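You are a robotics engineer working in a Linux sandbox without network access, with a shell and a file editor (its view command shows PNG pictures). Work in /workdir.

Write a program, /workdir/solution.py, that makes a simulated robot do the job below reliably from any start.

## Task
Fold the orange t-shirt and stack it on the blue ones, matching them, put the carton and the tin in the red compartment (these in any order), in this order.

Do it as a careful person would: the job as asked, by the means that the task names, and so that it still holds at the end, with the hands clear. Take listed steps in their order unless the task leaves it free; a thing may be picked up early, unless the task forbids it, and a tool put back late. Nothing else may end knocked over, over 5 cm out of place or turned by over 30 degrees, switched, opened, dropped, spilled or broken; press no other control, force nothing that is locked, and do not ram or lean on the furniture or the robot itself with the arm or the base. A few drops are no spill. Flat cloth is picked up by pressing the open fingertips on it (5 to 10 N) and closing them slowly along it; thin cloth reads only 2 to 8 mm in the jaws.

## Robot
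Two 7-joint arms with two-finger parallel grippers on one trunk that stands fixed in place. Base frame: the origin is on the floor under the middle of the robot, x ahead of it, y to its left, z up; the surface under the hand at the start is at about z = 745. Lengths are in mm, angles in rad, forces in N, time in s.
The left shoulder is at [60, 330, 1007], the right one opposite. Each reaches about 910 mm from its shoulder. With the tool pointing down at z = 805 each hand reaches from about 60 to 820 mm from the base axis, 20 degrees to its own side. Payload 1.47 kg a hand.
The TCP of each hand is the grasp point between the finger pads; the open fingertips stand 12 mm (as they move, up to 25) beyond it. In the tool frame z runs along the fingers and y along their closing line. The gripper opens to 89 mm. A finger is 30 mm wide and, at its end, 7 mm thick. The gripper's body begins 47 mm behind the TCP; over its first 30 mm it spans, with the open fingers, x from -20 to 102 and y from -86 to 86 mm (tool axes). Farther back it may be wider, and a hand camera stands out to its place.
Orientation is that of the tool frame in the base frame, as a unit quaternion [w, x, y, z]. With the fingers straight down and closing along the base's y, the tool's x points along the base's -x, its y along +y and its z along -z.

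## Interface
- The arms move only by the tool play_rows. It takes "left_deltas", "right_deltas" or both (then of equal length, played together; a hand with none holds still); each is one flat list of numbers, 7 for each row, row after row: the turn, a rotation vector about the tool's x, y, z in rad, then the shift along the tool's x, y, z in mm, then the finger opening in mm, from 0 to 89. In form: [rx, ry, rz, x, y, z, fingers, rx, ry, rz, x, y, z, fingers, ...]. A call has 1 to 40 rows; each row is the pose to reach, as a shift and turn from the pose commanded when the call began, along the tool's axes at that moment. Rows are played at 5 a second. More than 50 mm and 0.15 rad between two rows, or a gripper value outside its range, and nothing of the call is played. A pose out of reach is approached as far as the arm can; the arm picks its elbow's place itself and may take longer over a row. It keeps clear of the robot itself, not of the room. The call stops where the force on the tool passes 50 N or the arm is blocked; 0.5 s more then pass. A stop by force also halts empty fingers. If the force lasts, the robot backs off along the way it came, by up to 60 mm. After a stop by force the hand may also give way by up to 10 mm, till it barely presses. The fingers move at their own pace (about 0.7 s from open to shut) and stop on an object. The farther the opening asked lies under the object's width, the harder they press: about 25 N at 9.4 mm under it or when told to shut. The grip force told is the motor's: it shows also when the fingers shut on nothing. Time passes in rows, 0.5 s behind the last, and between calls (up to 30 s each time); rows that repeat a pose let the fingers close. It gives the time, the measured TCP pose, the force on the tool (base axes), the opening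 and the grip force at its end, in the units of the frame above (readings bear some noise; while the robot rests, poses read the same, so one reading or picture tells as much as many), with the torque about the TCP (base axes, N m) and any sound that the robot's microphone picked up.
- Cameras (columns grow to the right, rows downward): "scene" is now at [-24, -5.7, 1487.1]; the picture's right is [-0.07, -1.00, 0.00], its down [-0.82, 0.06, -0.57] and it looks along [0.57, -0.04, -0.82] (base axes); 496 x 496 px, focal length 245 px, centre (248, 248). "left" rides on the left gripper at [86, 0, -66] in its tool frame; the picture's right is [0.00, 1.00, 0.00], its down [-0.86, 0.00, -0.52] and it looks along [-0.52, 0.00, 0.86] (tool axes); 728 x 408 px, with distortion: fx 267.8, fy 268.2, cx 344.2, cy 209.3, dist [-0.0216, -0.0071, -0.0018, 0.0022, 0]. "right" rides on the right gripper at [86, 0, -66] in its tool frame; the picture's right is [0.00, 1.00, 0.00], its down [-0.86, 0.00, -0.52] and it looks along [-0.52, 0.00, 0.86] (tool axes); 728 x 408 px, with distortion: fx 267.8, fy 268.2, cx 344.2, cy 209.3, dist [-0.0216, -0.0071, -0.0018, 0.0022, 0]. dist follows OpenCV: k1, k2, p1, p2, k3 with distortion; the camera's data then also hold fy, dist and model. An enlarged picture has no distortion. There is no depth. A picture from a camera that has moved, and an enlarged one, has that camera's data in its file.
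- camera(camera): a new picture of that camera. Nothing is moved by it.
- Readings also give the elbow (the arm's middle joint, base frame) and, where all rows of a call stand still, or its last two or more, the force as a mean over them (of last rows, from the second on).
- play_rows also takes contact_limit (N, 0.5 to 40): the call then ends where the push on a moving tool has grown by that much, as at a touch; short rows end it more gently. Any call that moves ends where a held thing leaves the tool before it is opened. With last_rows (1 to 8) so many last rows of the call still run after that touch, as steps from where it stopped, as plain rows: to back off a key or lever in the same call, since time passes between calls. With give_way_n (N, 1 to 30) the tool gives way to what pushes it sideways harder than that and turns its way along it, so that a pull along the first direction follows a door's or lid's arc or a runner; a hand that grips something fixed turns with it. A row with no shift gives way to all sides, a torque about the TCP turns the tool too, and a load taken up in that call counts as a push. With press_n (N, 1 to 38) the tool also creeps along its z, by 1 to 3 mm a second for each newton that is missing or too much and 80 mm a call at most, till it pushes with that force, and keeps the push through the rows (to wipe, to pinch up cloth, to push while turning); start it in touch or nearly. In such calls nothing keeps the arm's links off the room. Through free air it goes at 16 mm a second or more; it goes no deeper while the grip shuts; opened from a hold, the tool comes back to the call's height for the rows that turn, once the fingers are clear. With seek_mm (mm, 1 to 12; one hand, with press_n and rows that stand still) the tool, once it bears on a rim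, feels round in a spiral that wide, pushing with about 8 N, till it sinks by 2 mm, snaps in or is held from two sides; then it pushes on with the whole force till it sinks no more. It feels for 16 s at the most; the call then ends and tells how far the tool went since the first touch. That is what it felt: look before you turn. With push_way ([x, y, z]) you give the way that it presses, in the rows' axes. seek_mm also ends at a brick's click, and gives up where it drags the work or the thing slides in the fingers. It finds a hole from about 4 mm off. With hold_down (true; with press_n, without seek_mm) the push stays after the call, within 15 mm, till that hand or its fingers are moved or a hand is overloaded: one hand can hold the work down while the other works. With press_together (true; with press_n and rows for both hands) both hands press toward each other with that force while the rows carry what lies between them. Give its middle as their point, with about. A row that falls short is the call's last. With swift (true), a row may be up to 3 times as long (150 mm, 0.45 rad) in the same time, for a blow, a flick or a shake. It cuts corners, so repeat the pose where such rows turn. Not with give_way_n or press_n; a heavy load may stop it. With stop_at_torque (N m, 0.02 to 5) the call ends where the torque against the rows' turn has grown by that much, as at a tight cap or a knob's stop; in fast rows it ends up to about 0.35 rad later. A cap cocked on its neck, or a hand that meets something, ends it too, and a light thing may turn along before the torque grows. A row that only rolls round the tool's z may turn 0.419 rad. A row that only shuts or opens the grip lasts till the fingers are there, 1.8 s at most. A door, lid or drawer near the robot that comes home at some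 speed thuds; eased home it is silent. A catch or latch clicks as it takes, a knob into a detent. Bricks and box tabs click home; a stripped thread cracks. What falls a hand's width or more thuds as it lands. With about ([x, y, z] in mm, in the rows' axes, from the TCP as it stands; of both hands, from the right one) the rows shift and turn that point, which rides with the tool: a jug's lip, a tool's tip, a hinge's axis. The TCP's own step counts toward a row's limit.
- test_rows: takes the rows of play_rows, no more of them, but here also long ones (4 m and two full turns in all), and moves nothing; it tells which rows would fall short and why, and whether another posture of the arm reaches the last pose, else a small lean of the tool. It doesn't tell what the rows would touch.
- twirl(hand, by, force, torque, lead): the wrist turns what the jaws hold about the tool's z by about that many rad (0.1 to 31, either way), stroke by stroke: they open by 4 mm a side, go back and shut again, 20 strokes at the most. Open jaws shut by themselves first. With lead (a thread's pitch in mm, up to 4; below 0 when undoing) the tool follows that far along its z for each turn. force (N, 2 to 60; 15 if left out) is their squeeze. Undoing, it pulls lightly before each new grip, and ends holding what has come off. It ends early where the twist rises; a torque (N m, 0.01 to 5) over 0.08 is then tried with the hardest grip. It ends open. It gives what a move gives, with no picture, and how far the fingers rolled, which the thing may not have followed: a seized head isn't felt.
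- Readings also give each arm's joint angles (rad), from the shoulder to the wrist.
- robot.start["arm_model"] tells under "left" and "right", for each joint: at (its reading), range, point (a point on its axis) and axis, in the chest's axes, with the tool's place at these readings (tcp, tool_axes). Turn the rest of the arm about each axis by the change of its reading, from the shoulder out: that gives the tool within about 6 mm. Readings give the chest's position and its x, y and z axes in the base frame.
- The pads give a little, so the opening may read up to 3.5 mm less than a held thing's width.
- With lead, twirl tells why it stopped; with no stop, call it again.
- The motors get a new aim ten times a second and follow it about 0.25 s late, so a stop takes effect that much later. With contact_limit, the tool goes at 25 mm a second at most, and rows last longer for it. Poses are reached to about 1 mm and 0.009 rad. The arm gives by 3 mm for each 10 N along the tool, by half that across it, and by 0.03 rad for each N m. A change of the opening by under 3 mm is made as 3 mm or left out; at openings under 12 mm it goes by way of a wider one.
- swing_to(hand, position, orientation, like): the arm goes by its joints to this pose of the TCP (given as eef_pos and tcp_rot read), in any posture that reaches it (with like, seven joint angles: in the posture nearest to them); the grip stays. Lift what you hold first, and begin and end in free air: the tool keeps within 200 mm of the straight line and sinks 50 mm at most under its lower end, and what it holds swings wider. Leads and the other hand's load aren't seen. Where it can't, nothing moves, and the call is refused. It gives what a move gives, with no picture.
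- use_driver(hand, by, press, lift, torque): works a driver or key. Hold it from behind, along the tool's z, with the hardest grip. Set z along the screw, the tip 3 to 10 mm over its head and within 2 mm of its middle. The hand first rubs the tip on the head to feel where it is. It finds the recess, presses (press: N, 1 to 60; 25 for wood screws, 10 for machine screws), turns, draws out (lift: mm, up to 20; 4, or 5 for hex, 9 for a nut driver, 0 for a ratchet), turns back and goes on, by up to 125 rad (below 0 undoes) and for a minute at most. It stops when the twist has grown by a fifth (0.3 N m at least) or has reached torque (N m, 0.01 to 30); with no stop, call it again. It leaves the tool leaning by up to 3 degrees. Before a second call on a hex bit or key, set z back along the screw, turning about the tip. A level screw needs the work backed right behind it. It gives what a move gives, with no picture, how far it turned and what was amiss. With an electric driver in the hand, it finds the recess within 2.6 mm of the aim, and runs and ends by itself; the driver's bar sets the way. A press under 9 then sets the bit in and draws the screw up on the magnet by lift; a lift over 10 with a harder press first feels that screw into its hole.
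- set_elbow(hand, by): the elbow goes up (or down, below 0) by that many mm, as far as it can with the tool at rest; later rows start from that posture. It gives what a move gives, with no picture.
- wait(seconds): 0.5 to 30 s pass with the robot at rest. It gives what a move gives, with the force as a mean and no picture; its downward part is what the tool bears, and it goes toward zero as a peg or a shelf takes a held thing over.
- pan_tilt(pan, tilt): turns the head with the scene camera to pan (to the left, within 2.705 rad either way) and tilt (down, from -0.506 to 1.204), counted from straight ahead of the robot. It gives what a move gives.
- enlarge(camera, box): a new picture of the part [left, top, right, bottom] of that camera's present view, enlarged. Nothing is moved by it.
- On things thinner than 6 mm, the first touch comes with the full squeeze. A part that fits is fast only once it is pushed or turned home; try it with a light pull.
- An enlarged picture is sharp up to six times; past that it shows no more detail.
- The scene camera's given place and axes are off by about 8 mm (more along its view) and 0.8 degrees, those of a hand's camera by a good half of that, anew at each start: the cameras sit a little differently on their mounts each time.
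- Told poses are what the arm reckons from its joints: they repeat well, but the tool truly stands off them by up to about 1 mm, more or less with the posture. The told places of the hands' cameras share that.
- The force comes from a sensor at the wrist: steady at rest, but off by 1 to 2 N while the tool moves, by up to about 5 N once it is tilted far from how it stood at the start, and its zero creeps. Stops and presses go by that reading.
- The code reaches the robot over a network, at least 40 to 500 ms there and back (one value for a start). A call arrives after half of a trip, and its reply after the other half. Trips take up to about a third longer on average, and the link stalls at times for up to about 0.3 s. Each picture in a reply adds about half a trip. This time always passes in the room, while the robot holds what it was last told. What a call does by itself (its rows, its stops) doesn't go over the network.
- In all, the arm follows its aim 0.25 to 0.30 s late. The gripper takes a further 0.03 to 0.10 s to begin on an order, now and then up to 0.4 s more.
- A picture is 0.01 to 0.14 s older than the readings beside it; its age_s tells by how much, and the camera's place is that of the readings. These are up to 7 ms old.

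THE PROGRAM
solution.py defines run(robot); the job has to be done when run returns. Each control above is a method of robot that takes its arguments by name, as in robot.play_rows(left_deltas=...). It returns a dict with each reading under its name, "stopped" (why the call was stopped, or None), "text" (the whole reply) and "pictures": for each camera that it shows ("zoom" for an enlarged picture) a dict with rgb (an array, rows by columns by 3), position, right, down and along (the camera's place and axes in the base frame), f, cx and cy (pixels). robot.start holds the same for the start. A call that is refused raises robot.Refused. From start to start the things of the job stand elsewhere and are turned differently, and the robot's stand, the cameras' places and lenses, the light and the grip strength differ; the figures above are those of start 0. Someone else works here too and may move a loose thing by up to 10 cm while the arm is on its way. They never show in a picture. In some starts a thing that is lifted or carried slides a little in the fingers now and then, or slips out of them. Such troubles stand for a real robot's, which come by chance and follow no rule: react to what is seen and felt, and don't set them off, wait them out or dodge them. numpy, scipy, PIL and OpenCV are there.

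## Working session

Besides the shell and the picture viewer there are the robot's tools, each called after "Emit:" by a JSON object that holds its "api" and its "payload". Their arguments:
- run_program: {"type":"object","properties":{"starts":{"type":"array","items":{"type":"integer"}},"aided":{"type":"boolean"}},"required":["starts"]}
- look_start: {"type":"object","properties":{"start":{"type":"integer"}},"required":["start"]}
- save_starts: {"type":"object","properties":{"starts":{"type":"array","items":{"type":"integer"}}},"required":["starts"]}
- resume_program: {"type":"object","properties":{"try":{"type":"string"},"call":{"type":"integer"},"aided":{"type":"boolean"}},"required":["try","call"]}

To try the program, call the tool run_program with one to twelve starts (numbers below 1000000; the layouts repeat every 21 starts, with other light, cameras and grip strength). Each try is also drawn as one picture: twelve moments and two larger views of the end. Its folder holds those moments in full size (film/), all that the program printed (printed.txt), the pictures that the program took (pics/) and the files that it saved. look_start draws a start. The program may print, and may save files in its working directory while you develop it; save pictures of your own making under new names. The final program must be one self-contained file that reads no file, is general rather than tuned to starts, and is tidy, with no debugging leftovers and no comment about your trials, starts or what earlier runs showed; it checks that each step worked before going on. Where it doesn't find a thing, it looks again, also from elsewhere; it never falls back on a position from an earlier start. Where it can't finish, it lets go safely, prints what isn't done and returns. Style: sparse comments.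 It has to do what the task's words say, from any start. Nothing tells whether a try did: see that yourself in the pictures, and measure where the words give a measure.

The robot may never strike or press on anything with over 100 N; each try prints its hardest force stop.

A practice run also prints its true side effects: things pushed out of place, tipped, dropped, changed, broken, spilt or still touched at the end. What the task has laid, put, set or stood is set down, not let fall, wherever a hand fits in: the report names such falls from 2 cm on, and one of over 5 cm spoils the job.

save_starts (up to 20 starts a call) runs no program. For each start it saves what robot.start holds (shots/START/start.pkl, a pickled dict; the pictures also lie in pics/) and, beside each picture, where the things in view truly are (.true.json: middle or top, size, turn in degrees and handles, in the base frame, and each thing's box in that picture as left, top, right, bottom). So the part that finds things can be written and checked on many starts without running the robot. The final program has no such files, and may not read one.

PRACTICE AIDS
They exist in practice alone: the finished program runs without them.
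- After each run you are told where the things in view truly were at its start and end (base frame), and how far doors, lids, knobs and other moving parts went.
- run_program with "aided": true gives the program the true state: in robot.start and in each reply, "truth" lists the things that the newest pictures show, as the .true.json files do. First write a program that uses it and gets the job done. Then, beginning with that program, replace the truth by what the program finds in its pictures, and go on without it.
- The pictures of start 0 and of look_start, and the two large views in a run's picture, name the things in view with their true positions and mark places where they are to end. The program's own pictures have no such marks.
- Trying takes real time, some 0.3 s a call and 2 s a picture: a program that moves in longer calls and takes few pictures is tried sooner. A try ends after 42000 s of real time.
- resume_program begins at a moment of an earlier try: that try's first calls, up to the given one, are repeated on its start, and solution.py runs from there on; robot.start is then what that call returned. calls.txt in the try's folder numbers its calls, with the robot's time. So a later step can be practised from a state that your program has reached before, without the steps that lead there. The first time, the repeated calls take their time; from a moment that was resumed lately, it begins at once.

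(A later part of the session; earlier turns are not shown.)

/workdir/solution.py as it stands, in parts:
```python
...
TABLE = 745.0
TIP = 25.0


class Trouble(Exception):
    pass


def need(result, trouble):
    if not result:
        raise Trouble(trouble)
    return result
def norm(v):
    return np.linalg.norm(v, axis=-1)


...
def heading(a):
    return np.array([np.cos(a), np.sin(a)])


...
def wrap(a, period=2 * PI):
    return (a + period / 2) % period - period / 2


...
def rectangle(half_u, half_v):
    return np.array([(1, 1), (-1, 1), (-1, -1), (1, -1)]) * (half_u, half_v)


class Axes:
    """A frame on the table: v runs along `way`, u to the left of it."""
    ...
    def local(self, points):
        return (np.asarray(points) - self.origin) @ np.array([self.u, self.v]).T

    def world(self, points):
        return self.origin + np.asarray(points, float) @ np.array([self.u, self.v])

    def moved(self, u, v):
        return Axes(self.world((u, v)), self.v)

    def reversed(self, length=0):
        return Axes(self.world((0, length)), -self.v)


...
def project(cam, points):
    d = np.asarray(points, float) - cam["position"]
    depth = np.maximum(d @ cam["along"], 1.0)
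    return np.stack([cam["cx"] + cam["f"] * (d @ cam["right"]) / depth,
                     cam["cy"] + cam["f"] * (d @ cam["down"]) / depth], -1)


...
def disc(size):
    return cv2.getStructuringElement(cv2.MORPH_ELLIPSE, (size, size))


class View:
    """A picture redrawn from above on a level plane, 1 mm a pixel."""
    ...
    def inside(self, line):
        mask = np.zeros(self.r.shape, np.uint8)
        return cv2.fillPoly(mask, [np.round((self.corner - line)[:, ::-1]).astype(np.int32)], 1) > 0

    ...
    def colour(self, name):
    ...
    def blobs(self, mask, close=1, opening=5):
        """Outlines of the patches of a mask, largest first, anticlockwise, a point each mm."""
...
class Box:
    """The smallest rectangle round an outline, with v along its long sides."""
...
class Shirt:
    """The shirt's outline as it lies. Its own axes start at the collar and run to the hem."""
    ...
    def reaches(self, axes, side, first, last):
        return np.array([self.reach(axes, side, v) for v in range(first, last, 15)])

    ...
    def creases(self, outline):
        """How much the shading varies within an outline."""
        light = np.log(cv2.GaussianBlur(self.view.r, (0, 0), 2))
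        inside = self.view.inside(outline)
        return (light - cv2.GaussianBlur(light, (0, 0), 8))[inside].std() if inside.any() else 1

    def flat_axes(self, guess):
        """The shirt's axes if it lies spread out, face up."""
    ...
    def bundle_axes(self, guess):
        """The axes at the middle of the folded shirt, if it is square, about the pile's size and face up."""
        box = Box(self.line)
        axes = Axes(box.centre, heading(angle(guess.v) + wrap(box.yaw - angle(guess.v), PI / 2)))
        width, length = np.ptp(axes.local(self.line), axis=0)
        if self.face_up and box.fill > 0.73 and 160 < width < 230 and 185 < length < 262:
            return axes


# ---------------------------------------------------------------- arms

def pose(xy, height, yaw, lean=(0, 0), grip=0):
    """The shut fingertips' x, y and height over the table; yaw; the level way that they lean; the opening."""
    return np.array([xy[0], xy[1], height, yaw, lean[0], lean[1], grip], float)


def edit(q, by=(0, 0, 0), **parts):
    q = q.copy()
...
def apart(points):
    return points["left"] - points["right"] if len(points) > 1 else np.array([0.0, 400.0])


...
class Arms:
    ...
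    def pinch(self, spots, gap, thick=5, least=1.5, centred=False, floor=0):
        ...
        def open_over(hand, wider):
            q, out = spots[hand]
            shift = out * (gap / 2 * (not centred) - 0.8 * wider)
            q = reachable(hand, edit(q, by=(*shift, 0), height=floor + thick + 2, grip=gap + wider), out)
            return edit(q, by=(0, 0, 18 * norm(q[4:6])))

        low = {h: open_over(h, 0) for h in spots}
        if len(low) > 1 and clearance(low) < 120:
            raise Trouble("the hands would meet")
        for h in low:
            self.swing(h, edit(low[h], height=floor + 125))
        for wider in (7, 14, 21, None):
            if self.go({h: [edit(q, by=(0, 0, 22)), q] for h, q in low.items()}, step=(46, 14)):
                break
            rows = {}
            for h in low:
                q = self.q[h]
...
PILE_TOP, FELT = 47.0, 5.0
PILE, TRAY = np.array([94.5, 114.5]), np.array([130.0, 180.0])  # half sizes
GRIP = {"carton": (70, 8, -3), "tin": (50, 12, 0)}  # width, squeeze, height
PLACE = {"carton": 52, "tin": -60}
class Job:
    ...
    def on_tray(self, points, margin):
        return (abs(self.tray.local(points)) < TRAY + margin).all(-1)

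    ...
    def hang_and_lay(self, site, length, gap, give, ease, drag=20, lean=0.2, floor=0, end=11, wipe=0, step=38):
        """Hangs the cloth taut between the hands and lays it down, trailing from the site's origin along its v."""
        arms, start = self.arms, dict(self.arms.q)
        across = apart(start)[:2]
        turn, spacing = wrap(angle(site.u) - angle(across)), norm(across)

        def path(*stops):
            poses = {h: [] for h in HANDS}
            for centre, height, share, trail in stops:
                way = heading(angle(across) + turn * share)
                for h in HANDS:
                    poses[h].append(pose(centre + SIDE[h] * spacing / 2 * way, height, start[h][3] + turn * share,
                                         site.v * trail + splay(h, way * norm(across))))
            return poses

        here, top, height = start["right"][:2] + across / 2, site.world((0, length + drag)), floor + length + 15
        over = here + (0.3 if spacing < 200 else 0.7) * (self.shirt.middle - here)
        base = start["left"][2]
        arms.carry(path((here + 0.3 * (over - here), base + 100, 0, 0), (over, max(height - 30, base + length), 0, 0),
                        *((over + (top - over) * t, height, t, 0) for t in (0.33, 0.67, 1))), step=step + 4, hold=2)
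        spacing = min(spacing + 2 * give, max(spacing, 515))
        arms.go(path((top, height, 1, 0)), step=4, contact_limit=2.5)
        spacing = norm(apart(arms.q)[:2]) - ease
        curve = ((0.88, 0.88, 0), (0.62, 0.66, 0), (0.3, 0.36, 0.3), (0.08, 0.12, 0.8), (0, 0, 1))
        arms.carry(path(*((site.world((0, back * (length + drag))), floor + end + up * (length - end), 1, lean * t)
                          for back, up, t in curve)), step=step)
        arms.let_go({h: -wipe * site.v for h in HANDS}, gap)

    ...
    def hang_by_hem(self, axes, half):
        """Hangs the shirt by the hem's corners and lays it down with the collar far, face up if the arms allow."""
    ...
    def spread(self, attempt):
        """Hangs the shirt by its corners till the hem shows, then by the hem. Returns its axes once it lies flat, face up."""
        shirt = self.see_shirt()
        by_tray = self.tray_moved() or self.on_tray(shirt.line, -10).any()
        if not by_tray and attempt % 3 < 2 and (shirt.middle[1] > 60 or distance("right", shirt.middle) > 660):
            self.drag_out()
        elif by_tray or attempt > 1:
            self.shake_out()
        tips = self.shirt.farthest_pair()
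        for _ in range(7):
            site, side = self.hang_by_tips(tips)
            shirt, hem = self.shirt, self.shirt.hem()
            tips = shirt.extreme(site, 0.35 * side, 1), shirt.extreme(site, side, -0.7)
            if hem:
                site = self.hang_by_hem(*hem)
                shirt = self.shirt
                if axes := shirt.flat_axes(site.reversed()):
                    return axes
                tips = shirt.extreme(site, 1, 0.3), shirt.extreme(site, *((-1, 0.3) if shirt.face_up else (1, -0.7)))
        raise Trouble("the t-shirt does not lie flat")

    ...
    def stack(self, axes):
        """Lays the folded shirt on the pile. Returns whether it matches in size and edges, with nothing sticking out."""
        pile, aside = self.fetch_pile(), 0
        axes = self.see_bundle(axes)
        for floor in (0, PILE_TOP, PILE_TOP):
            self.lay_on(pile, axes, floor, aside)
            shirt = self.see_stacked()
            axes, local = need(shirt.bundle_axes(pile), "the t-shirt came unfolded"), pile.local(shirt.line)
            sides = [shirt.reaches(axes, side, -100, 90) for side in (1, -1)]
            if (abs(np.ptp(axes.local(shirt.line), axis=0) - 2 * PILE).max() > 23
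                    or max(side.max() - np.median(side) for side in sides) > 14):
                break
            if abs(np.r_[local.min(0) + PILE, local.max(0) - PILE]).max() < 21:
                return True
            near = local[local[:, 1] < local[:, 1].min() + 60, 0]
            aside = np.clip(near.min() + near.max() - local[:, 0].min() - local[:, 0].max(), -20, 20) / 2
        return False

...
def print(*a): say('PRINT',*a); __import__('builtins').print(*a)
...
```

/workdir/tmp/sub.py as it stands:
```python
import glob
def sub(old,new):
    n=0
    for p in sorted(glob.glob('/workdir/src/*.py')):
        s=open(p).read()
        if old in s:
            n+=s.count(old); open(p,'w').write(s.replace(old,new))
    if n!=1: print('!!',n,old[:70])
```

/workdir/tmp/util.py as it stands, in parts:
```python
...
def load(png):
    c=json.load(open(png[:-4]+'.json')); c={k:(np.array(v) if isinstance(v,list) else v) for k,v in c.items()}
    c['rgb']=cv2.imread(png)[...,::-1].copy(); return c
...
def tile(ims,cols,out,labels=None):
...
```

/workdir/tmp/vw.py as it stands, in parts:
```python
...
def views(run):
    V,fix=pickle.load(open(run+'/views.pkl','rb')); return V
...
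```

View /workdir/tmp/o.png

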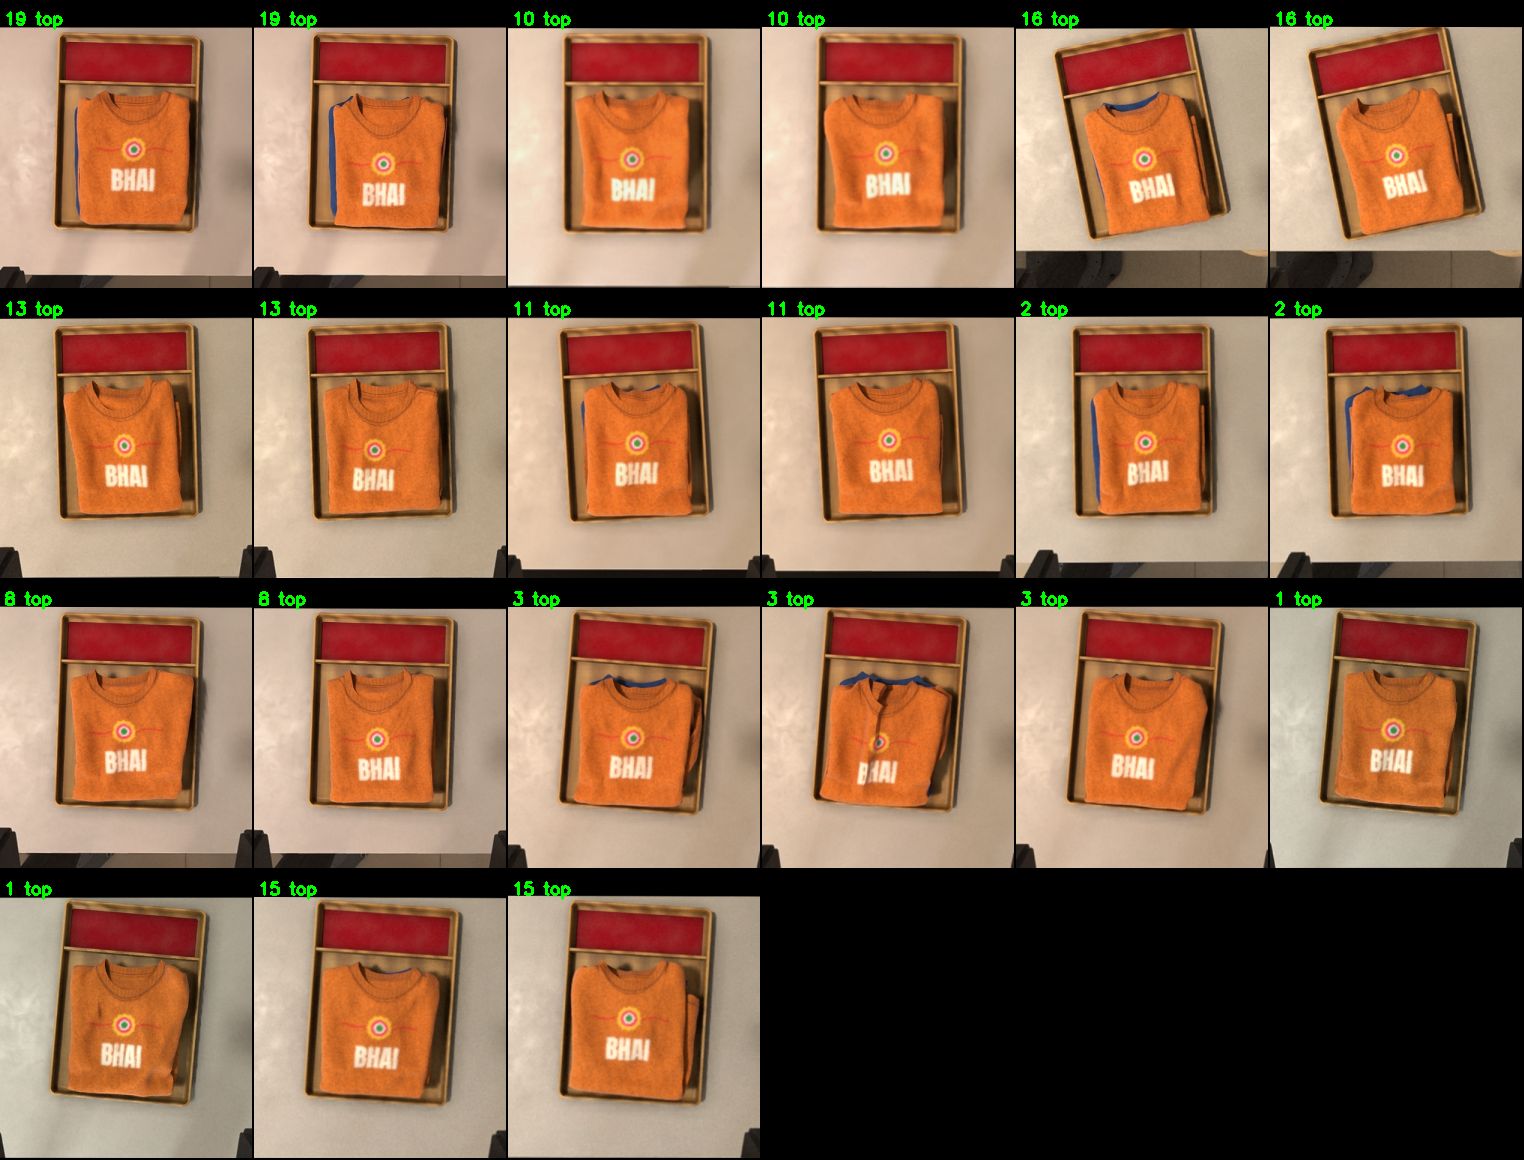

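```bash
cd /workdir/tmp; cat > cr.py <<'E'
import sys,pickle,glob,numpy as np,cv2
sys.path.insert(0,'..')
import solution as S
from util import *
class V(S.View):
    def __init__(s,corner,white,rgb):
        s.corner,s.rgb,s.white=corner,rgb,white
        soft=cv2.GaussianBlur(rgb.astype(np.float32),(0,0),1.0)+2
        s.glare,s.lit=soft[...,0]>250,soft.max(2)>22
        s.r,g,b=np.moveaxis(soft/white,2,0); s.g,s.b=g/s.r,b/s.r
R=[]
for pre in ('015','018','021'):
  for d in sorted(glob.glob(f'../runs/{pre}_start*/views.pkl')):
    for t,c,w,rgb in pickle.load(open(d,'rb'))[0]:
        if t!='top': continue
        v=V(c,w,rgb); L=v.blobs(v.colour('orange'))
        if not L: continue
        sh=S.Shirt(v,L[0]); b=S.Box(L[0]); ax=S.Axes(b.centre,S.heading(S.wrap(b.yaw,S.PI/2)))
        plain=cv2.erode(v.colour('orange').astype(np.uint8),S.disc(9))>0
        light=np.log(cv2.GaussianBlur(v.r,(0,0),1.5))
        dark=cv2.morphologyEx(light,cv2.MORPH_BLACKHAT,S.disc(17))
        m=v.inside(ax.world(S.rectangle(70,70)+(0,-25)))&plain
        R.append((np.percentile(dark[m],99),sh.creases(ax.world(S.rectangle(70,70)+(0,-25))),d.split('/')[2].replace('start',''),rgb,w))
R.sort(key=lambda r:-r[0]); print([(r[2],round(float(r[0]),2)) for r in R[:14]],np.median([r[0] for r in R]),len(R))
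tile([np.clip(r[3][110:420,70:350]*(175/r[4].mean()),0,255).astype(np.uint8) for r in R[:10]],5,'o.png',['%s %.2f'%(r[2],r[0]) for r in R[:10]])
E
python cr.py
```

```text
[('021_3', 0.26), ('021_16', 0.19), ('021_8', 0.16), ('015_45', 0.16), ('021_10', 0.15), ('021_1', 0.15), ('015_60', 0.15), ('015_50', 0.14), ('018_17', 0.14), ('021_13', 0.13), ('021_2', 0.12), ('018_15', 0.12), ('021_2', 0.12), ('021_1', 0.11)] 0.100054815 39
```

View /workdir/tmp/o.png

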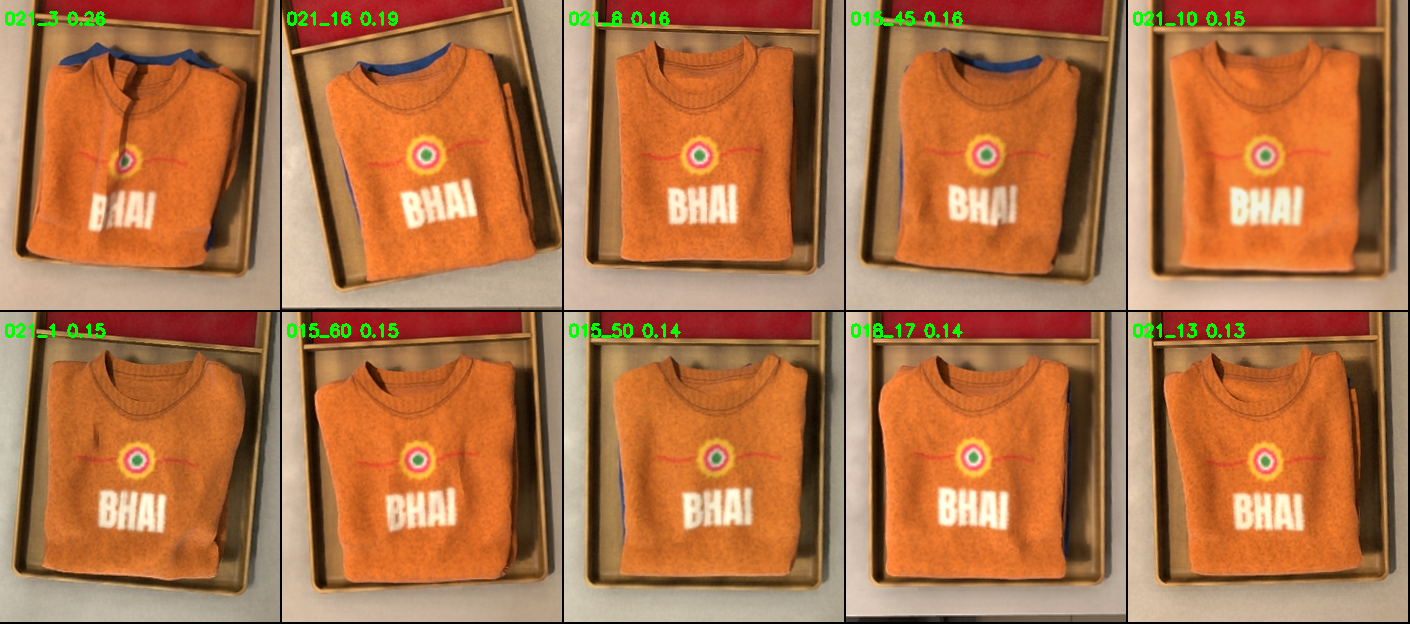

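```bash
cd /workdir/tmp; python - <<'E'
from sub import sub
sub('''class Trouble(Exception):
    pass
''','''class Trouble(Exception):
    pass


class Crowded(Trouble):
    pass
''')
sub('raise Trouble("the hands would meet")','raise Crowded("the hands would meet")')
sub('''            if hem:
                site = self.hang_by_hem(*hem)
                shirt = self.shirt
                if axes := shirt.flat_axes(site.reversed()):
                    return axes
''','''            if hem is None:
                continue
            with suppress(Crowded):
                site = self.hang_by_hem(*hem)
                shirt = self.shirt
                if axes := shirt.flat_axes(site.reversed()):
                    return axes
''')
sub('''        spacing = norm(apart(arms.q)[:2]) - ease
''','''        spacing = norm(apart(arms.q)[:2]) - ease
        while not floor and self.on_tray(site.world([(-spacing / 2, 0), (-spacing / 2, 50)]), 32).any():
            site = site.moved(4, 0)
''')
sub('''        if self.face_up and box.fill > 0.73 and 160 < width < 230 and 185 < length < 262:
            return axes
''','''        if self.face_up and box.fill > 0.73 and 160 < width < 230 and 185 < length < 262:
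            return axes

    def neat(self, axes):
        """Whether the folded shirt has the pile's size, nothing sticking out and no dark fold line across its chest."""
        sides = [self.reaches(axes, side, -100, 90) for side in (1, -1)]
        dark = cv2.morphologyEx(np.log(cv2.GaussianBlur(self.view.r, (0, 0), 1.5)), cv2.MORPH_BLACKHAT, disc(17))
        plain = cv2.erode(self.view.colour("orange").astype(np.uint8), disc(9)) > 0
        chest = self.view.inside(axes.world(rectangle(65, 60) - (0, 30)))
        return (abs(np.ptp(axes.local(self.line), axis=0) - 2 * PILE).max() < 23
                and max(side.max() - np.median(side) for side in sides) < 14 and np.mean((dark * plain)[chest] > 0.19) < 0.007)
''')
sub('''            sides = [shirt.reaches(axes, side, -100, 90) for side in (1, -1)]
            if (abs(np.ptp(axes.local(shirt.line), axis=0) - 2 * PILE).max() > 23
                    or max(side.max() - np.median(side) for side in sides) > 14):
                break
''','''            if not shirt.neat(axes):
                break
''')
sub('''Returns whether it matches in size and edges, with nothing sticking out."""''','''Returns whether it lies neatly, with its edges on the pile's."""''')
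sub('''PILE, TRAY = np.array([94.5, 114.5]), np.array([130.0, 180.0])  # half sizes
''','')
sub('''TIP = 25.0
''','''TIP = 25.0
PILE, TRAY = np.array([94.5, 114.5]), np.array([130.0, 180.0])  # half sizes
''')
E
cd ..; cat src/*.py > solution.py; awk 'length>131' solution.py; cd tmp; cat > cr2.py <<'E'
exec(open('cr.py').read().split('R=[]')[0])
def views():
    for pre in ('015','018','021'):
        for d in sorted(glob.glob(f'../runs/{pre}_start*/views.pkl')):
            for t,c,w,rgb in pickle.load(open(d,'rb'))[0]:
                if t=='top': yield d.split('/')[2].replace('start',''),V(c,w,rgb)
    for s,n in ((116,319),(117,159),(118,143),(118,298),(119,144),(120,146),(121,705),(122,148),(123,143),(124,238),(125,142),(128,143),(136,521)):
        c=load(f'../runs/020_start{s}/pics/{n:03d}_zoom.png'); yield f'{s}_{n}',S.View(c,c['position'][:2],(240,210),807)
R=[]
for name,v in views():
    sh=S.Shirt(v,v.blobs(v.colour('orange'))[0]); ax=sh.bundle_axes(S.Axes((0,0),(1,0)))
    if not ax: print(name,'no bundle'); continue
    dark=cv2.morphologyEx(np.log(cv2.GaussianBlur(v.r,(0,0),1.5)),cv2.MORPH_BLACKHAT,S.disc(17)); plain=cv2.erode(v.colour('orange').astype(np.uint8),S.disc(9))>0
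    k=np.mean((dark*plain)[v.inside(ax.world(S.rectangle(65,60)-(0,30)))]>.19)
    R.append((round(float(k),4),name,bool(sh.neat(ax)),np.round(np.ptp(ax.local(sh.line),axis=0)-2*S.PILE).tolist(),[int(r.max()-np.median(r)) for r in (sh.reaches(ax,i,-100,90) for i in (1,-1))]))
R.sort(reverse=True); print(len(R),[r[:2] for r in R[:8]]); print([r for r in R if not r[2]])
E
python cr2.py
```

```text
52 [(0.0085, '021_16'), (0.0073, '021_3'), (0.0038, '119_144'), (0.0038, '021_10'), (0.0038, '021_1'), (0.0033, '015_45'), (0.0017, '015_60'), (0.0012, '118_298')]
[(0.0085, '021_16', False, [-4.0, 3.0], [3, 3]), (0.0073, '021_3', False, [26.0, -17.0], [7, 9]), (0.0017, '015_60', False, [18.0, 8.0], [15, 1]), (0.0, '118_143', False, [26.0, 1.0], [7, 17]), (0.0, '021_15', False, [31.0, 8.0], [4, 6]), (0.0, '018_11', False, [4.0, 8.0], [15, 0])]
```

```bash
cd /workdir/tmp; cat > cr3.py <<'E'
exec(open('cr2.py').read().split('R=[]\nfor name')[0])
R=[]
for name,v in views():
    sh=S.Shirt(v,v.blobs(v.colour('orange'))[0]); ax=sh.bundle_axes(S.Axes((0,0),(1,0)))
    plain=(cv2.erode(v.colour('orange').astype(np.uint8),S.disc(7))>0).astype(np.float32)
    blur=lambda im,s:cv2.GaussianBlur(im,(0,0),s)
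    light=np.log(v.r)*plain
    dark=(blur(light,9)/(blur(plain,9)+1e-6)-blur(light,2)/(blur(plain,2)+1e-6))*plain
    m=v.inside(ax.world(S.rectangle(65,60)-(0,30)))
    R.append((round(float(np.percentile(dark[m],99)),3),name))
R.sort(reverse=True); print(R[:10],R[len(R)//2])
E
python cr3.py
```

```text
[(0.117, '021_3'), (0.115, '128_143'), (0.114, '021_1'), (0.11, '021_16'), (0.106, '015_45'), (0.103, '021_8'), (0.102, '119_144'), (0.102, '021_10'), (0.096, '021_13'), (0.095, '015_60')] (0.067, '121_705')
```

```bash
cd /workdir/tmp; cat > cr3.py <<'E'
exec(open('cr2.py').read().split('R=[]\nfor name')[0])
R=[];ims={}
for name,v in views():
    sh=S.Shirt(v,v.blobs(v.colour('orange'))[0]); ax=sh.bundle_axes(S.Axes((0,0),(1,0)))
    plain=v.colour('orange'); m=v.inside(ax.world(S.rectangle(65,60)-(0,30)))
    light=np.log(cv2.GaussianBlur(np.minimum(v.r,np.median(v.r[m&plain])),(0,0),1.5))
    dark=cv2.morphologyEx(light,cv2.MORPH_BLACKHAT,S.disc(17))*cv2.erode(plain.astype(np.uint8),S.disc(7))
    R.append((round(float(cv2.blur(dark,(1,41))[m].max()),3),round(float(dark[m].max()),3),name)); ims[len(R)]=(R[-1],np.dstack([np.clip(dark*800+m*30,0,255).astype(np.uint8)]*3)[110:420,70:350])
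R.sort(reverse=True); print(R[:10],R[len(R)//2])
top=sorted(ims.values(),key=lambda t:t[0],reverse=True)[:5]; tile([t[1] for t in top],5,'o.png',[t[0][2] for t in top])
E
python cr3.py
```

```text
[(0.289, 0.456, '021_3'), (0.193, 0.247, '021_16'), (0.192, 0.253, '119_144'), (0.175, 0.232, '021_10'), (0.161, 0.193, '128_143'), (0.155, 0.196, '021_8'), (0.149, 0.204, '015_45'), (0.147, 0.299, '021_1'), (0.144, 0.177, '015_50'), (0.132, 0.231, '015_60')] (0.082, 0.143, '021_1')
```

```bash
cd /workdir/tmp; python - <<'E'
from sub import sub
sub('''        dark = cv2.morphologyEx(np.log(cv2.GaussianBlur(self.view.r, (0, 0), 1.5)), cv2.MORPH_BLACKHAT, disc(17))
        plain = cv2.erode(self.view.colour("orange").astype(np.uint8), disc(9)) > 0
        chest = self.view.inside(axes.world(rectangle(65, 60) - (0, 30)))
''','''        chest = self.view.inside(axes.world(rectangle(65, 60) - (0, 30)))
        plain = cv2.erode(self.view.colour("orange").astype(np.uint8), disc(7))
        light = np.log(cv2.GaussianBlur(np.minimum(self.view.r, np.median(self.view.r[chest])), (0, 0), 1.5))
        dark = plain * cv2.morphologyEx(light, cv2.MORPH_BLACKHAT, disc(17))
''')
sub('< 14 and np.mean((dark * plain)[chest] > 0.19) < 0.007)','< 14 and dark[chest].max() < 0.36)')
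E
cd ..; cat src/*.py > solution.py; awk 'length>131' solution.py; cd tmp; python cr2.py | tail -1; cd ..; cat src/*.py dev/hooks2.py > solution.py; timeout 400 python tmp/dry.py 0,2,19 2>&1 | tail -8; cat src/*.py > solution.py; cp solution.py dev/tidy_2.py; diff dev/tidy_1.py dev/tidy_2.py | grep -c '^[<>]'; sed -n '/    def spread/,/does not lie flat/p;/    def stack/,/could not be folded/p' solution.py
```

```text
[(0.0073, '021_3', False, [26.0, -17.0], [7, 9]), (0.0017, '015_60', False, [18.0, 8.0], [15, 1]), (0.0, '118_143', False, [26.0, 1.0], [7, 17]), (0.0, '021_15', False, [31.0, 8.0], [4, 6]), (0.0, '018_11', False, [4.0, 8.0], [15, 0])]
0 235.9 [] - | -/- | -/- | .00,.02/- c176 | -/- | .00,.26/.00,.26 c153 | .00,.24/.00,.24 c168 [(64, 145), (82, 133)] [] 
2 234.7 [] .02,.10 | -/- | -/- | .01,.04/- c190 | -/- | .00,.26/.00,.26 c164 | .00,.24/.00,.24 c168 [] [] 
19 207.7 [] .03,.22 | -/- | -/- | -/- c150 | .03,.02/- | .00,.26/.00,.26 c132 | .00,.24/.00,.24 c154 [(63, 142), (65, 113), (83, 111), (84, 131), (85, 125)] [] 
100
    def spread(self, attempt):
        """Hangs the shirt by its corners till the hem shows, then by the hem. Returns its axes once it lies flat, face up."""
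        shirt = self.see_shirt()
        by_tray = self.tray_moved() or self.on_tray(shirt.line, -10).any()
        if not by_tray and attempt % 3 < 2 and (shirt.middle[1] > 60 or distance("right", shirt.middle) > 660):
            self.drag_out()
        elif by_tray or attempt > 1:
            self.shake_out()
        tips = self.shirt.farthest_pair()
        for _ in range(7):
            site, side = self.hang_by_tips(tips)
            shirt, hem = self.shirt, self.shirt.hem()
            tips = shirt.extreme(site, 0.35 * side, 1), shirt.extreme(site, side, -0.7)
            if hem is None:
                continue
            with suppress(Crowded):
                site = self.hang_by_hem(*hem)
                shirt = self.shirt
                if axes := shirt.flat_axes(site.reversed()):
                    return axes
                tips = shirt.extreme(site, 1, 0.3), shirt.extreme(site, *((-1, 0.3) if shirt.face_up else (1, -0.7)))
        raise Trouble("the t-shirt does not lie flat")
    def stack(self, axes):
        """Lays the folded shirt on the pile. Returns whether it lies neatly, with its edges on the pile's."""
        pile, aside = self.fetch_pile(), 0
        axes = self.see_bundle(axes)
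        for floor in (0, PILE_TOP, PILE_TOP):
            self.lay_on(pile, axes, floor, aside)
            shirt = self.see_stacked()
            axes, local = need(shirt.bundle_axes(pile), "the t-shirt came unfolded"), pile.local(shirt.line)
            if not shirt.neat(axes):
                break
            if abs(np.r_[local.min(0) + PILE, local.max(0) - PILE]).max() < 21:
                return True
            near = local[local[:, 1] < local[:, 1].min() + 60, 0]
            aside = np.clip(near.min() + near.max() - local[:, 0].min() - local[:, 0].max(), -20, 20) / 2
        return False

    def fold_and_stack(self):
        for attempt in range(10):
            try:
                axes = self.spread(attempt)
                for fold in (self.first_side, self.second_side, self.fold_half):
                    axes = fold(axes)
                if self.stack(axes):
                    return
                print("The t-shirt does not match the pile closely.")
                if attempt > 6:
                    return
                self.return_tray()
            except self.failures as trouble:
                print("Starting over with the t-shirt:", trouble)
                self.arms.free()
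        raise Trouble("the t-shirt could not be folded")
```

```bash
cd /workdir; cat dev/src_1/*.py dev/hooks2.py > solution.py; timeout 400 python tmp/dry.py 19 2>&1 | tail -2; cp dev/tidy_2.py solution.py; rm -f log.pkl views.pkl notes.txt; python -c "import solution; print('ok')"; cmp solution.py <(cat src/*.py) && echo same
```

```text
19 199.7 [] -/.07,.07 | -/- | -/- c150 | .03,.02/- | .00,.26/.00,.26 c132 | .00,.24/.00,.24 c154 [(55, 142), (57, 113), (75, 111), (76, 131), (77, 125)] [] 
ok
same
```

Emit:
{"api": "run_program", "payload": {"starts": [200,201,202,203,204,205,206,207,208,209,210,211]}}

```text
start 200: the program ran to its end; ended at 884 s after 345 calls; force stops 3, the hardest at 108 N; side effects: gift pile tipped; gift pile was pushed out of place; gift pile was pushed out of place; hamper was pushed out of place; gift tee is still touched; picture: runs/022_start200/film.png
truly, at the start (base frame, mm): orange t-shirt middle [628.0, 411.0, 777.0], its own corners (two of the hem, then the upper outer ends) [[551.0, 431.0, 746.0], [622.0, 416.0, 746.0], [645.0, 302.0, 746.0], [599.0, 501.0, 746.0]], the middle of its top edge [701.0, 364.0, 750.0], 20% lying open; carton middle [382.0, 339.0, 757.0], turned 6.0 degrees; red compartment top [573.0, -365.0, 750.0], turned -86.0 degrees; tin middle [295.0, 352.0, 758.0], turned -58.0 degrees
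truly, at the end (base frame, mm): orange t-shirt middle [141.0, 138.0, 759.0], its own corners (two of the hem, then the upper outer ends) [[280.0, 34.0, 765.0], [338.0, 105.0, 747.0], [219.0, 144.0, 749.0], [36.0, 13.0, 765.0]], the middle of its top edge [120.0, 224.0, 760.0], 35% lying open; carton middle [382.0, 339.0, 757.0], turned 6.0 degrees; red compartment top [321.0, -6.0, 757.0], turned -100.0 degrees; tin middle [295.0, 352.0, 758.0], turned -58.0 degrees; folded blue t-shirt middle [648.0, -113.0, 756.0], turned 76.0 degrees; folded blue t-shirt middle [264.0, -223.0, 755.0], turned -102.0 degrees
Starting over with the t-shirt: the t-shirt lies on the tray
Starting over with the t-shirt: the t-shirt lies on the tray
Starting over with the t-shirt: the t-shirt lies on the tray
Starting over with the t-shirt: a hand was stopped
Starting over with the t-shirt: a hand was stopped
Starting over with the t-shirt: the cloth could not be pinched up
Starting over with the t-shirt: the orange t-shirt is not in sight
Starting over with the t-shirt: the orange t-shirt is not in sight
Starting over with the t-shirt: the orange t-shirt is not in sight
Starting over with the t-shirt: the orange t-shirt is not in sight
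Stopped: the t-shirt could not be folded. Not done: folding and stacking the t-shirt, putting the tin away, putting the carton away.

start 201: the program ran to its end; ended at 477 s after 219 calls; force stops 0; side effects: none; picture: runs/022_start201/film.png
truly, at the start (base frame, mm): orange t-shirt middle [691.0, 278.0, 777.0], its own corners (two of the hem, then the upper outer ends) [[614.0, 297.0, 746.0], [685.0, 283.0, 746.0], [708.0, 169.0, 746.0], [661.0, 368.0, 746.0]], the middle of its top edge [764.0, 231.0, 750.0], 20% lying open; carton middle [375.0, 286.0, 757.0], turned 76.0 degrees; red compartment top [577.0, -465.0, 750.0], turned -85.0 degrees; tin middle [285.0, 275.0, 758.0], turned -125.0 degrees
truly, at the end (base frame, mm): orange t-shirt middle [390.0, -480.0, 805.0], its own corners (two of the hem, then the upper outer ends) [[457.0, -448.0, 809.0], [483.0, -516.0, 799.0], [399.0, -487.0, 802.0], [446.0, -516.0, 812.0]], the middle of its top edge [494.0, -473.0, 793.0], 27% lying open; carton middle [562.0, -409.0, 762.0], turned 96.0 degrees; red compartment top [580.0, -462.0, 750.0], turned -84.0 degrees; tin middle [578.0, -520.0, 763.0], turned -126.0 degrees; folded blue t-shirt middle [401.0, -481.0, 781.0], turned -84.0 degrees; gift tray middle [447.0, -476.0, 756.0], turned -84.0 degrees; folded blue t-shirt middle [408.0, -477.0, 760.0], turned -84.0 degrees

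start 202: the program ran to its end; ended at 442 s after 219 calls; force stops 0; side effects: none; picture: runs/022_start202/film.png
truly, at the start (base frame, mm): orange t-shirt middle [665.0, 196.0, 777.0], its own corners (two of the hem, then the upper outer ends) [[587.0, 180.0, 746.0], [658.0, 198.0, 746.0], [727.0, 104.0, 746.0], [600.0, 264.0, 746.0]], the middle of its top edge [751.0, 185.0, 750.0], 20% lying open; carton middle [388.0, 197.0, 757.0], turned -138.0 degrees; red compartment top [577.0, -470.0, 750.0], turned -89.0 degrees; tin middle [299.0, 256.0, 758.0], turned -98.0 degrees; folded blue t-shirt middle [397.0, -473.0, 781.0], turned -89.0 degrees; folded blue t-shirt middle [404.0, -473.0, 760.0], turned -89.0 degrees; gift tray middle [443.0, -472.0, 756.0], turned -89.0 degrees
truly, at the end (base frame, mm): orange t-shirt middle [402.0, -471.0, 803.0], its own corners (two of the hem, then the upper outer ends) [[484.0, -448.0, 806.0], [495.0, -520.0, 801.0], [457.0, -432.0, 805.0], [471.0, -501.0, 805.0]], the middle of its top edge [503.0, -472.0, 795.0], 27% lying open; carton middle [583.0, -421.0, 762.0], turned -90.0 degrees; red compartment top [581.0, -472.0, 750.0], turned -90.0 degrees; tin middle [585.0, -533.0, 763.0], turned -60.0 degrees; folded blue t-shirt middle [401.0, -473.0, 781.0], turned -90.0 degrees; gift tray middle [447.0, -473.0, 756.0], turned -90.0 degrees; folded blue t-shirt middle [407.0, -474.0, 760.0], turned -90.0 degrees

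start 203: the program ran to its end; ended at 477 s after 219 calls; force stops 0; side effects: none; picture: runs/022_start203/film.png
truly, at the start (base frame, mm): orange t-shirt middle [713.0, 245.0, 777.0], its own corners (two of the hem, then the upper outer ends) [[633.0, 248.0, 746.0], [706.0, 249.0, 746.0], [753.0, 142.0, 746.0], [665.0, 327.0, 746.0]], the middle of its top edge [794.0, 215.0, 750.0], 20% lying open; carton middle [460.0, 168.0, 757.0], turned 36.0 degrees; red compartment top [614.0, -529.0, 750.0], turned -89.0 degrees; tin middle [350.0, 233.0, 758.0], turned -106.0 degrees
truly, at the end (base frame, mm): orange t-shirt middle [431.0, -538.0, 804.0], its own corners (two of the hem, then the upper outer ends) [[487.0, -535.0, 801.0], [518.0, -601.0, 799.0], [488.0, -522.0, 802.0], [497.0, -591.0, 806.0]], the middle of its top edge [542.0, -520.0, 795.0], 29% lying open; carton middle [605.0, -487.0, 762.0], turned 91.0 degrees; red compartment top [614.0, -533.0, 750.0], turned -89.0 degrees; tin middle [609.0, -599.0, 763.0], turned -69.0 degrees; folded blue t-shirt middle [434.0, -536.0, 781.0], turned -89.0 degrees; gift tray middle [480.0, -535.0, 756.0], turned -89.0 degrees; folded blue t-shirt middle [441.0, -537.0, 760.0], turned -89.0 degrees

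start 204: the program ran to its end; ended at 515 s after 232 calls; force stops 0; side effects: none; picture: runs/022_start204/film.png
truly, at the start (base frame, mm): orange t-shirt middle [672.0, 324.0, 777.0], its own corners (two of the hem, then the upper outer ends) [[593.0, 328.0, 746.0], [666.0, 328.0, 746.0], [711.0, 220.0, 746.0], [625.0, 406.0, 746.0]], the middle of its top edge [753.0, 293.0, 750.0], 20% lying open; carton middle [431.0, 331.0, 757.0], turned -17.0 degrees; red compartment top [562.0, -391.0, 750.0], turned -93.0 degrees; tin middle [328.0, 305.0, 758.0], turned -105.0 degrees
truly, at the end (base frame, mm): orange t-shirt middle [377.0, -379.0, 805.0], its own corners (two of the hem, then the upper outer ends) [[432.0, -357.0, 808.0], [422.0, -393.0, 799.0], [418.0, -400.0, 801.0], [445.0, -427.0, 804.0]], the middle of its top edge [495.0, -388.0, 792.0], 29% lying open; carton middle [562.0, -340.0, 762.0], turned -94.0 degrees; red compartment top [563.0, -392.0, 750.0], turned -94.0 degrees; tin middle [557.0, -452.0, 763.0], turned -120.0 degrees; folded blue t-shirt middle [383.0, -381.0, 781.0], turned -94.0 degrees; gift tray middle [429.0, -384.0, 756.0], turned -94.0 degrees; folded blue t-shirt middle [388.0, -385.0, 760.0], turned -94.0 degrees

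start 205: the program ran to its end; ended at 1835 s after 669 calls; force stops 0; side effects: none; picture: runs/022_start205/film.png
truly, at the start (base frame, mm): orange t-shirt middle [729.0, 184.0, 777.0], its own corners (two of the hem, then the upper outer ends) [[655.0, 153.0, 746.0], [721.0, 185.0, 746.0], [809.0, 108.0, 746.0], [651.0, 238.0, 746.0]], the middle of its top edge [815.0, 191.0, 750.0], 21% lying open; carton middle [525.0, 166.0, 757.0], turned -166.0 degrees; red compartment top [670.0, -550.0, 750.0], turned -79.0 degrees; tin middle [420.0, 148.0, 758.0], turned -101.0 degrees
truly, at the end (base frame, mm): orange t-shirt middle [481.0, -589.0, 805.0], its own corners (two of the hem, then the upper outer ends) [[538.0, -587.0, 806.0], [566.0, -606.0, 801.0], [475.0, -624.0, 800.0], [562.0, -609.0, 814.0]], the middle of its top edge [585.0, -578.0, 793.0], 26% lying open; carton middle [650.0, -504.0, 762.0], turned -81.0 degrees; red compartment top [667.0, -554.0, 750.0], turned -80.0 degrees; tin middle [671.0, -614.0, 763.0], turned -99.0 degrees; folded blue t-shirt middle [488.0, -584.0, 781.0], turned -80.0 degrees; folded blue t-shirt middle [495.0, -579.0, 760.0], turned -80.0 degrees; gift tray middle [535.0, -576.0, 756.0], turned -80.0 degrees
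Starting over with the t-shirt: the second side is not folded neatly
Starting over with the t-shirt: the hands would meet
Starting over with the t-shirt: the cloth could not be pinched up
Starting over with the t-shirt: the t-shirt does not lie flat

start 206: the program ran to its end; ended at 459 s after 219 calls; force stops 0; side effects: none; picture: runs/022_start206/film.png
truly, at the start (base frame, mm): orange t-shirt middle [697.0, 306.0, 777.0], its own corners (two of the hem, then the upper outer ends) [[618.0, 318.0, 746.0], [691.0, 310.0, 746.0], [724.0, 198.0, 746.0], [660.0, 393.0, 746.0]], the middle of its top edge [774.0, 266.0, 750.0], 20% lying open; carton middle [509.0, 294.0, 757.0], turned 113.0 degrees; red compartment top [657.0, -475.0, 750.0], turned -90.0 degrees; tin middle [363.0, 240.0, 758.0], turned -91.0 degrees
truly, at the end (base frame, mm): orange t-shirt middle [482.0, -489.0, 804.0], its own corners (two of the hem, then the upper outer ends) [[562.0, -474.0, 800.0], [564.0, -559.0, 798.0], [484.0, -543.0, 807.0], [539.0, -531.0, 816.0]], the middle of its top edge [588.0, -486.0, 793.0], 28% lying open; carton middle [652.0, -431.0, 762.0], turned 90.0 degrees; red compartment top [657.0, -479.0, 750.0], turned -90.0 degrees; tin middle [656.0, -544.0, 763.0], turned -93.0 degrees; folded blue t-shirt middle [477.0, -479.0, 781.0], turned -90.0 degrees; folded blue t-shirt middle [482.0, -480.0, 760.0], turned -90.0 degrees; gift tray middle [523.0, -479.0, 756.0], turned -90.0 degrees

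start 207: the program ran to its end; ended at 442 s after 226 calls; force stops 0; side effects: none; picture: runs/022_start207/film.png
truly, at the start (base frame, mm): orange t-shirt middle [700.0, 228.0, 777.0], its own corners (two of the hem, then the upper outer ends) [[622.0, 243.0, 746.0], [694.0, 233.0, 746.0], [724.0, 120.0, 746.0], [665.0, 316.0, 746.0]], the middle of its top edge [776.0, 186.0, 750.0], 21% lying open; carton middle [465.0, 156.0, 757.0], turned -142.0 degrees; red compartment top [623.0, -516.0, 750.0], turned -87.0 degrees; tin middle [339.0, 188.0, 758.0], turned -102.0 degrees
truly, at the end (base frame, mm): orange t-shirt middle [441.0, -524.0, 805.0], its own corners (two of the hem, then the upper outer ends) [[512.0, -521.0, 805.0], [532.0, -541.0, 800.0], [466.0, -522.0, 801.0], [501.0, -572.0, 806.0]], the middle of its top edge [542.0, -511.0, 798.0], 26% lying open; carton middle [620.0, -458.0, 762.0], turned -86.0 degrees; red compartment top [625.0, -513.0, 750.0], turned -86.0 degrees; tin middle [630.0, -570.0, 763.0], turned -77.0 degrees; folded blue t-shirt middle [445.0, -523.0, 781.0], turned -86.0 degrees; gift tray middle [491.0, -521.0, 756.0], turned -86.0 degrees; folded blue t-shirt middle [452.0, -522.0, 760.0], turned -86.0 degrees

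start 208: the program ran to its end; ended at 439 s after 201 calls; force stops 0; side effects: none; picture: runs/022_start208/film.png
truly, at the start (base frame, mm): orange t-shirt middle [733.0, 57.0, 777.0], its own corners (two of the hem, then the upper outer ends) [[659.0, 87.0, 746.0], [728.0, 63.0, 746.0], [736.0, -53.0, 746.0], [715.0, 151.0, 746.0]], the middle of its top edge [799.0, 2.0, 750.0], 21% lying open; carton middle [431.0, 101.0, 757.0], turned 16.0 degrees; red compartment top [634.0, -632.0, 750.0], turned -92.0 degrees; tin middle [340.0, 67.0, 758.0], turned -93.0 degrees
truly, at the end (base frame, mm): orange t-shirt middle [451.0, -632.0, 805.0], its own corners (two of the hem, then the upper outer ends) [[499.0, -638.0, 805.0], [536.0, -682.0, 802.0], [500.0, -610.0, 802.0], [510.0, -688.0, 807.0]], the middle of its top edge [560.0, -634.0, 793.0], 27% lying open; carton middle [637.0, -582.0, 762.0], turned 88.0 degrees; red compartment top [635.0, -633.0, 750.0], turned -92.0 degrees; tin middle [634.0, -694.0, 763.0], turned -119.0 degrees; folded blue t-shirt middle [455.0, -627.0, 781.0], turned -92.0 degrees; gift tray middle [501.0, -629.0, 756.0], turned -92.0 degrees; folded blue t-shirt middle [460.0, -630.0, 760.0], turned -92.0 degrees

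start 209: the program ran to its end; ended at 481 s after 227 calls; force stops 0; side effects: none; picture: runs/022_start209/film.png
truly, at the start (base frame, mm): orange t-shirt middle [746.0, 222.0, 777.0], its own corners (two of the hem, then the upper outer ends) [[667.0, 218.0, 746.0], [739.0, 225.0, 746.0], [794.0, 122.0, 746.0], [692.0, 299.0, 746.0]], the middle of its top edge [830.0, 198.0, 750.0], 21% lying open; carton middle [486.0, 191.0, 757.0], turned -122.0 degrees; red compartment top [607.0, -525.0, 750.0], turned -90.0 degrees; tin middle [326.0, 217.0, 758.0], turned -65.0 degrees
truly, at the end (base frame, mm): orange t-shirt middle [419.0, -524.0, 805.0], its own corners (two of the hem, then the upper outer ends) [[497.0, -500.0, 805.0], [506.0, -565.0, 798.0], [433.0, -545.0, 802.0], [477.0, -569.0, 811.0]], the middle of its top edge [521.0, -521.0, 793.0], 26% lying open; carton middle [599.0, -473.0, 762.0], turned -90.0 degrees; red compartment top [608.0, -525.0, 750.0], turned -90.0 degrees; tin middle [601.0, -586.0, 763.0], turned -63.0 degrees; folded blue t-shirt middle [428.0, -525.0, 781.0], turned -90.0 degrees; gift tray middle [474.0, -525.0, 756.0], turned -90.0 degrees; folded blue t-shirt middle [434.0, -526.0, 760.0], turned -90.0 degrees

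start 210: the program ran to its end; ended at 464 s after 219 calls; force stops 0; side effects: none; picture: runs/022_start210/film.png
truly, at the start (base frame, mm): orange t-shirt middle [657.0, 272.0, 777.0], its own corners (two of the hem, then the upper outer ends) [[578.0, 278.0, 746.0], [651.0, 276.0, 746.0], [693.0, 167.0, 746.0], [613.0, 356.0, 746.0]], the middle of its top edge [737.0, 238.0, 750.0], 21% lying open; carton middle [389.0, 164.0, 757.0], turned 0.0 degrees; red compartment top [561.0, -519.0, 750.0], turned -86.0 degrees; tin middle [281.0, 200.0, 758.0], turned -113.0 degrees
truly, at the end (base frame, mm): orange t-shirt middle [382.0, -523.0, 805.0], its own corners (two of the hem, then the upper outer ends) [[448.0, -504.0, 803.0], [445.0, -572.0, 799.0], [430.0, -507.0, 800.0], [450.0, -550.0, 811.0]], the middle of its top edge [486.0, -522.0, 793.0], 29% lying open; carton middle [560.0, -462.0, 762.0], turned -88.0 degrees; red compartment top [567.0, -516.0, 750.0], turned -87.0 degrees; tin middle [566.0, -574.0, 763.0], turned -88.0 degrees; folded blue t-shirt middle [387.0, -525.0, 781.0], turned -87.0 degrees; gift tray middle [433.0, -523.0, 756.0], turned -87.0 degrees; folded blue t-shirt middle [394.0, -524.0, 760.0], turned -87.0 degrees

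start 211: the program ran to its end; ended at 658 s after 275 calls; force stops 0; side effects: none; picture: runs/022_start211/film.png
truly, at the start (base frame, mm): orange t-shirt middle [584.0, 223.0, 777.0], its own corners (two of the hem, then the upper outer ends) [[509.0, 196.0, 746.0], [577.0, 224.0, 746.0], [660.0, 143.0, 746.0], [509.0, 281.0, 746.0]], the middle of its top edge [671.0, 226.0, 750.0], 21% lying open; carton middle [408.0, 127.0, 757.0], turned 75.0 degrees; red compartment top [576.0, -590.0, 750.0], turned -96.0 degrees; tin middle [277.0, 171.0, 758.0], turned -82.0 degrees
truly, at the end (base frame, mm): orange t-shirt middle [390.0, -580.0, 804.0], its own corners (two of the hem, then the upper outer ends) [[458.0, -584.0, 806.0], [477.0, -626.0, 800.0], [418.0, -585.0, 804.0], [434.0, -632.0, 811.0]], the middle of its top edge [491.0, -577.0, 793.0], 27% lying open; carton middle [571.0, -546.0, 762.0], turned 84.0 degrees; red compartment top [576.0, -594.0, 750.0], turned -96.0 degrees; tin middle [562.0, -657.0, 763.0], turned -68.0 degrees; folded blue t-shirt middle [397.0, -577.0, 781.0], turned -96.0 degrees; gift tray middle [443.0, -581.0, 756.0], turned -96.0 degrees; folded blue t-shirt middle [401.0, -582.0, 760.0], turned -96.0 degrees
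Starting over with the t-shirt: the hands would meet
Starting over with the t-shirt: the hands would meet
```

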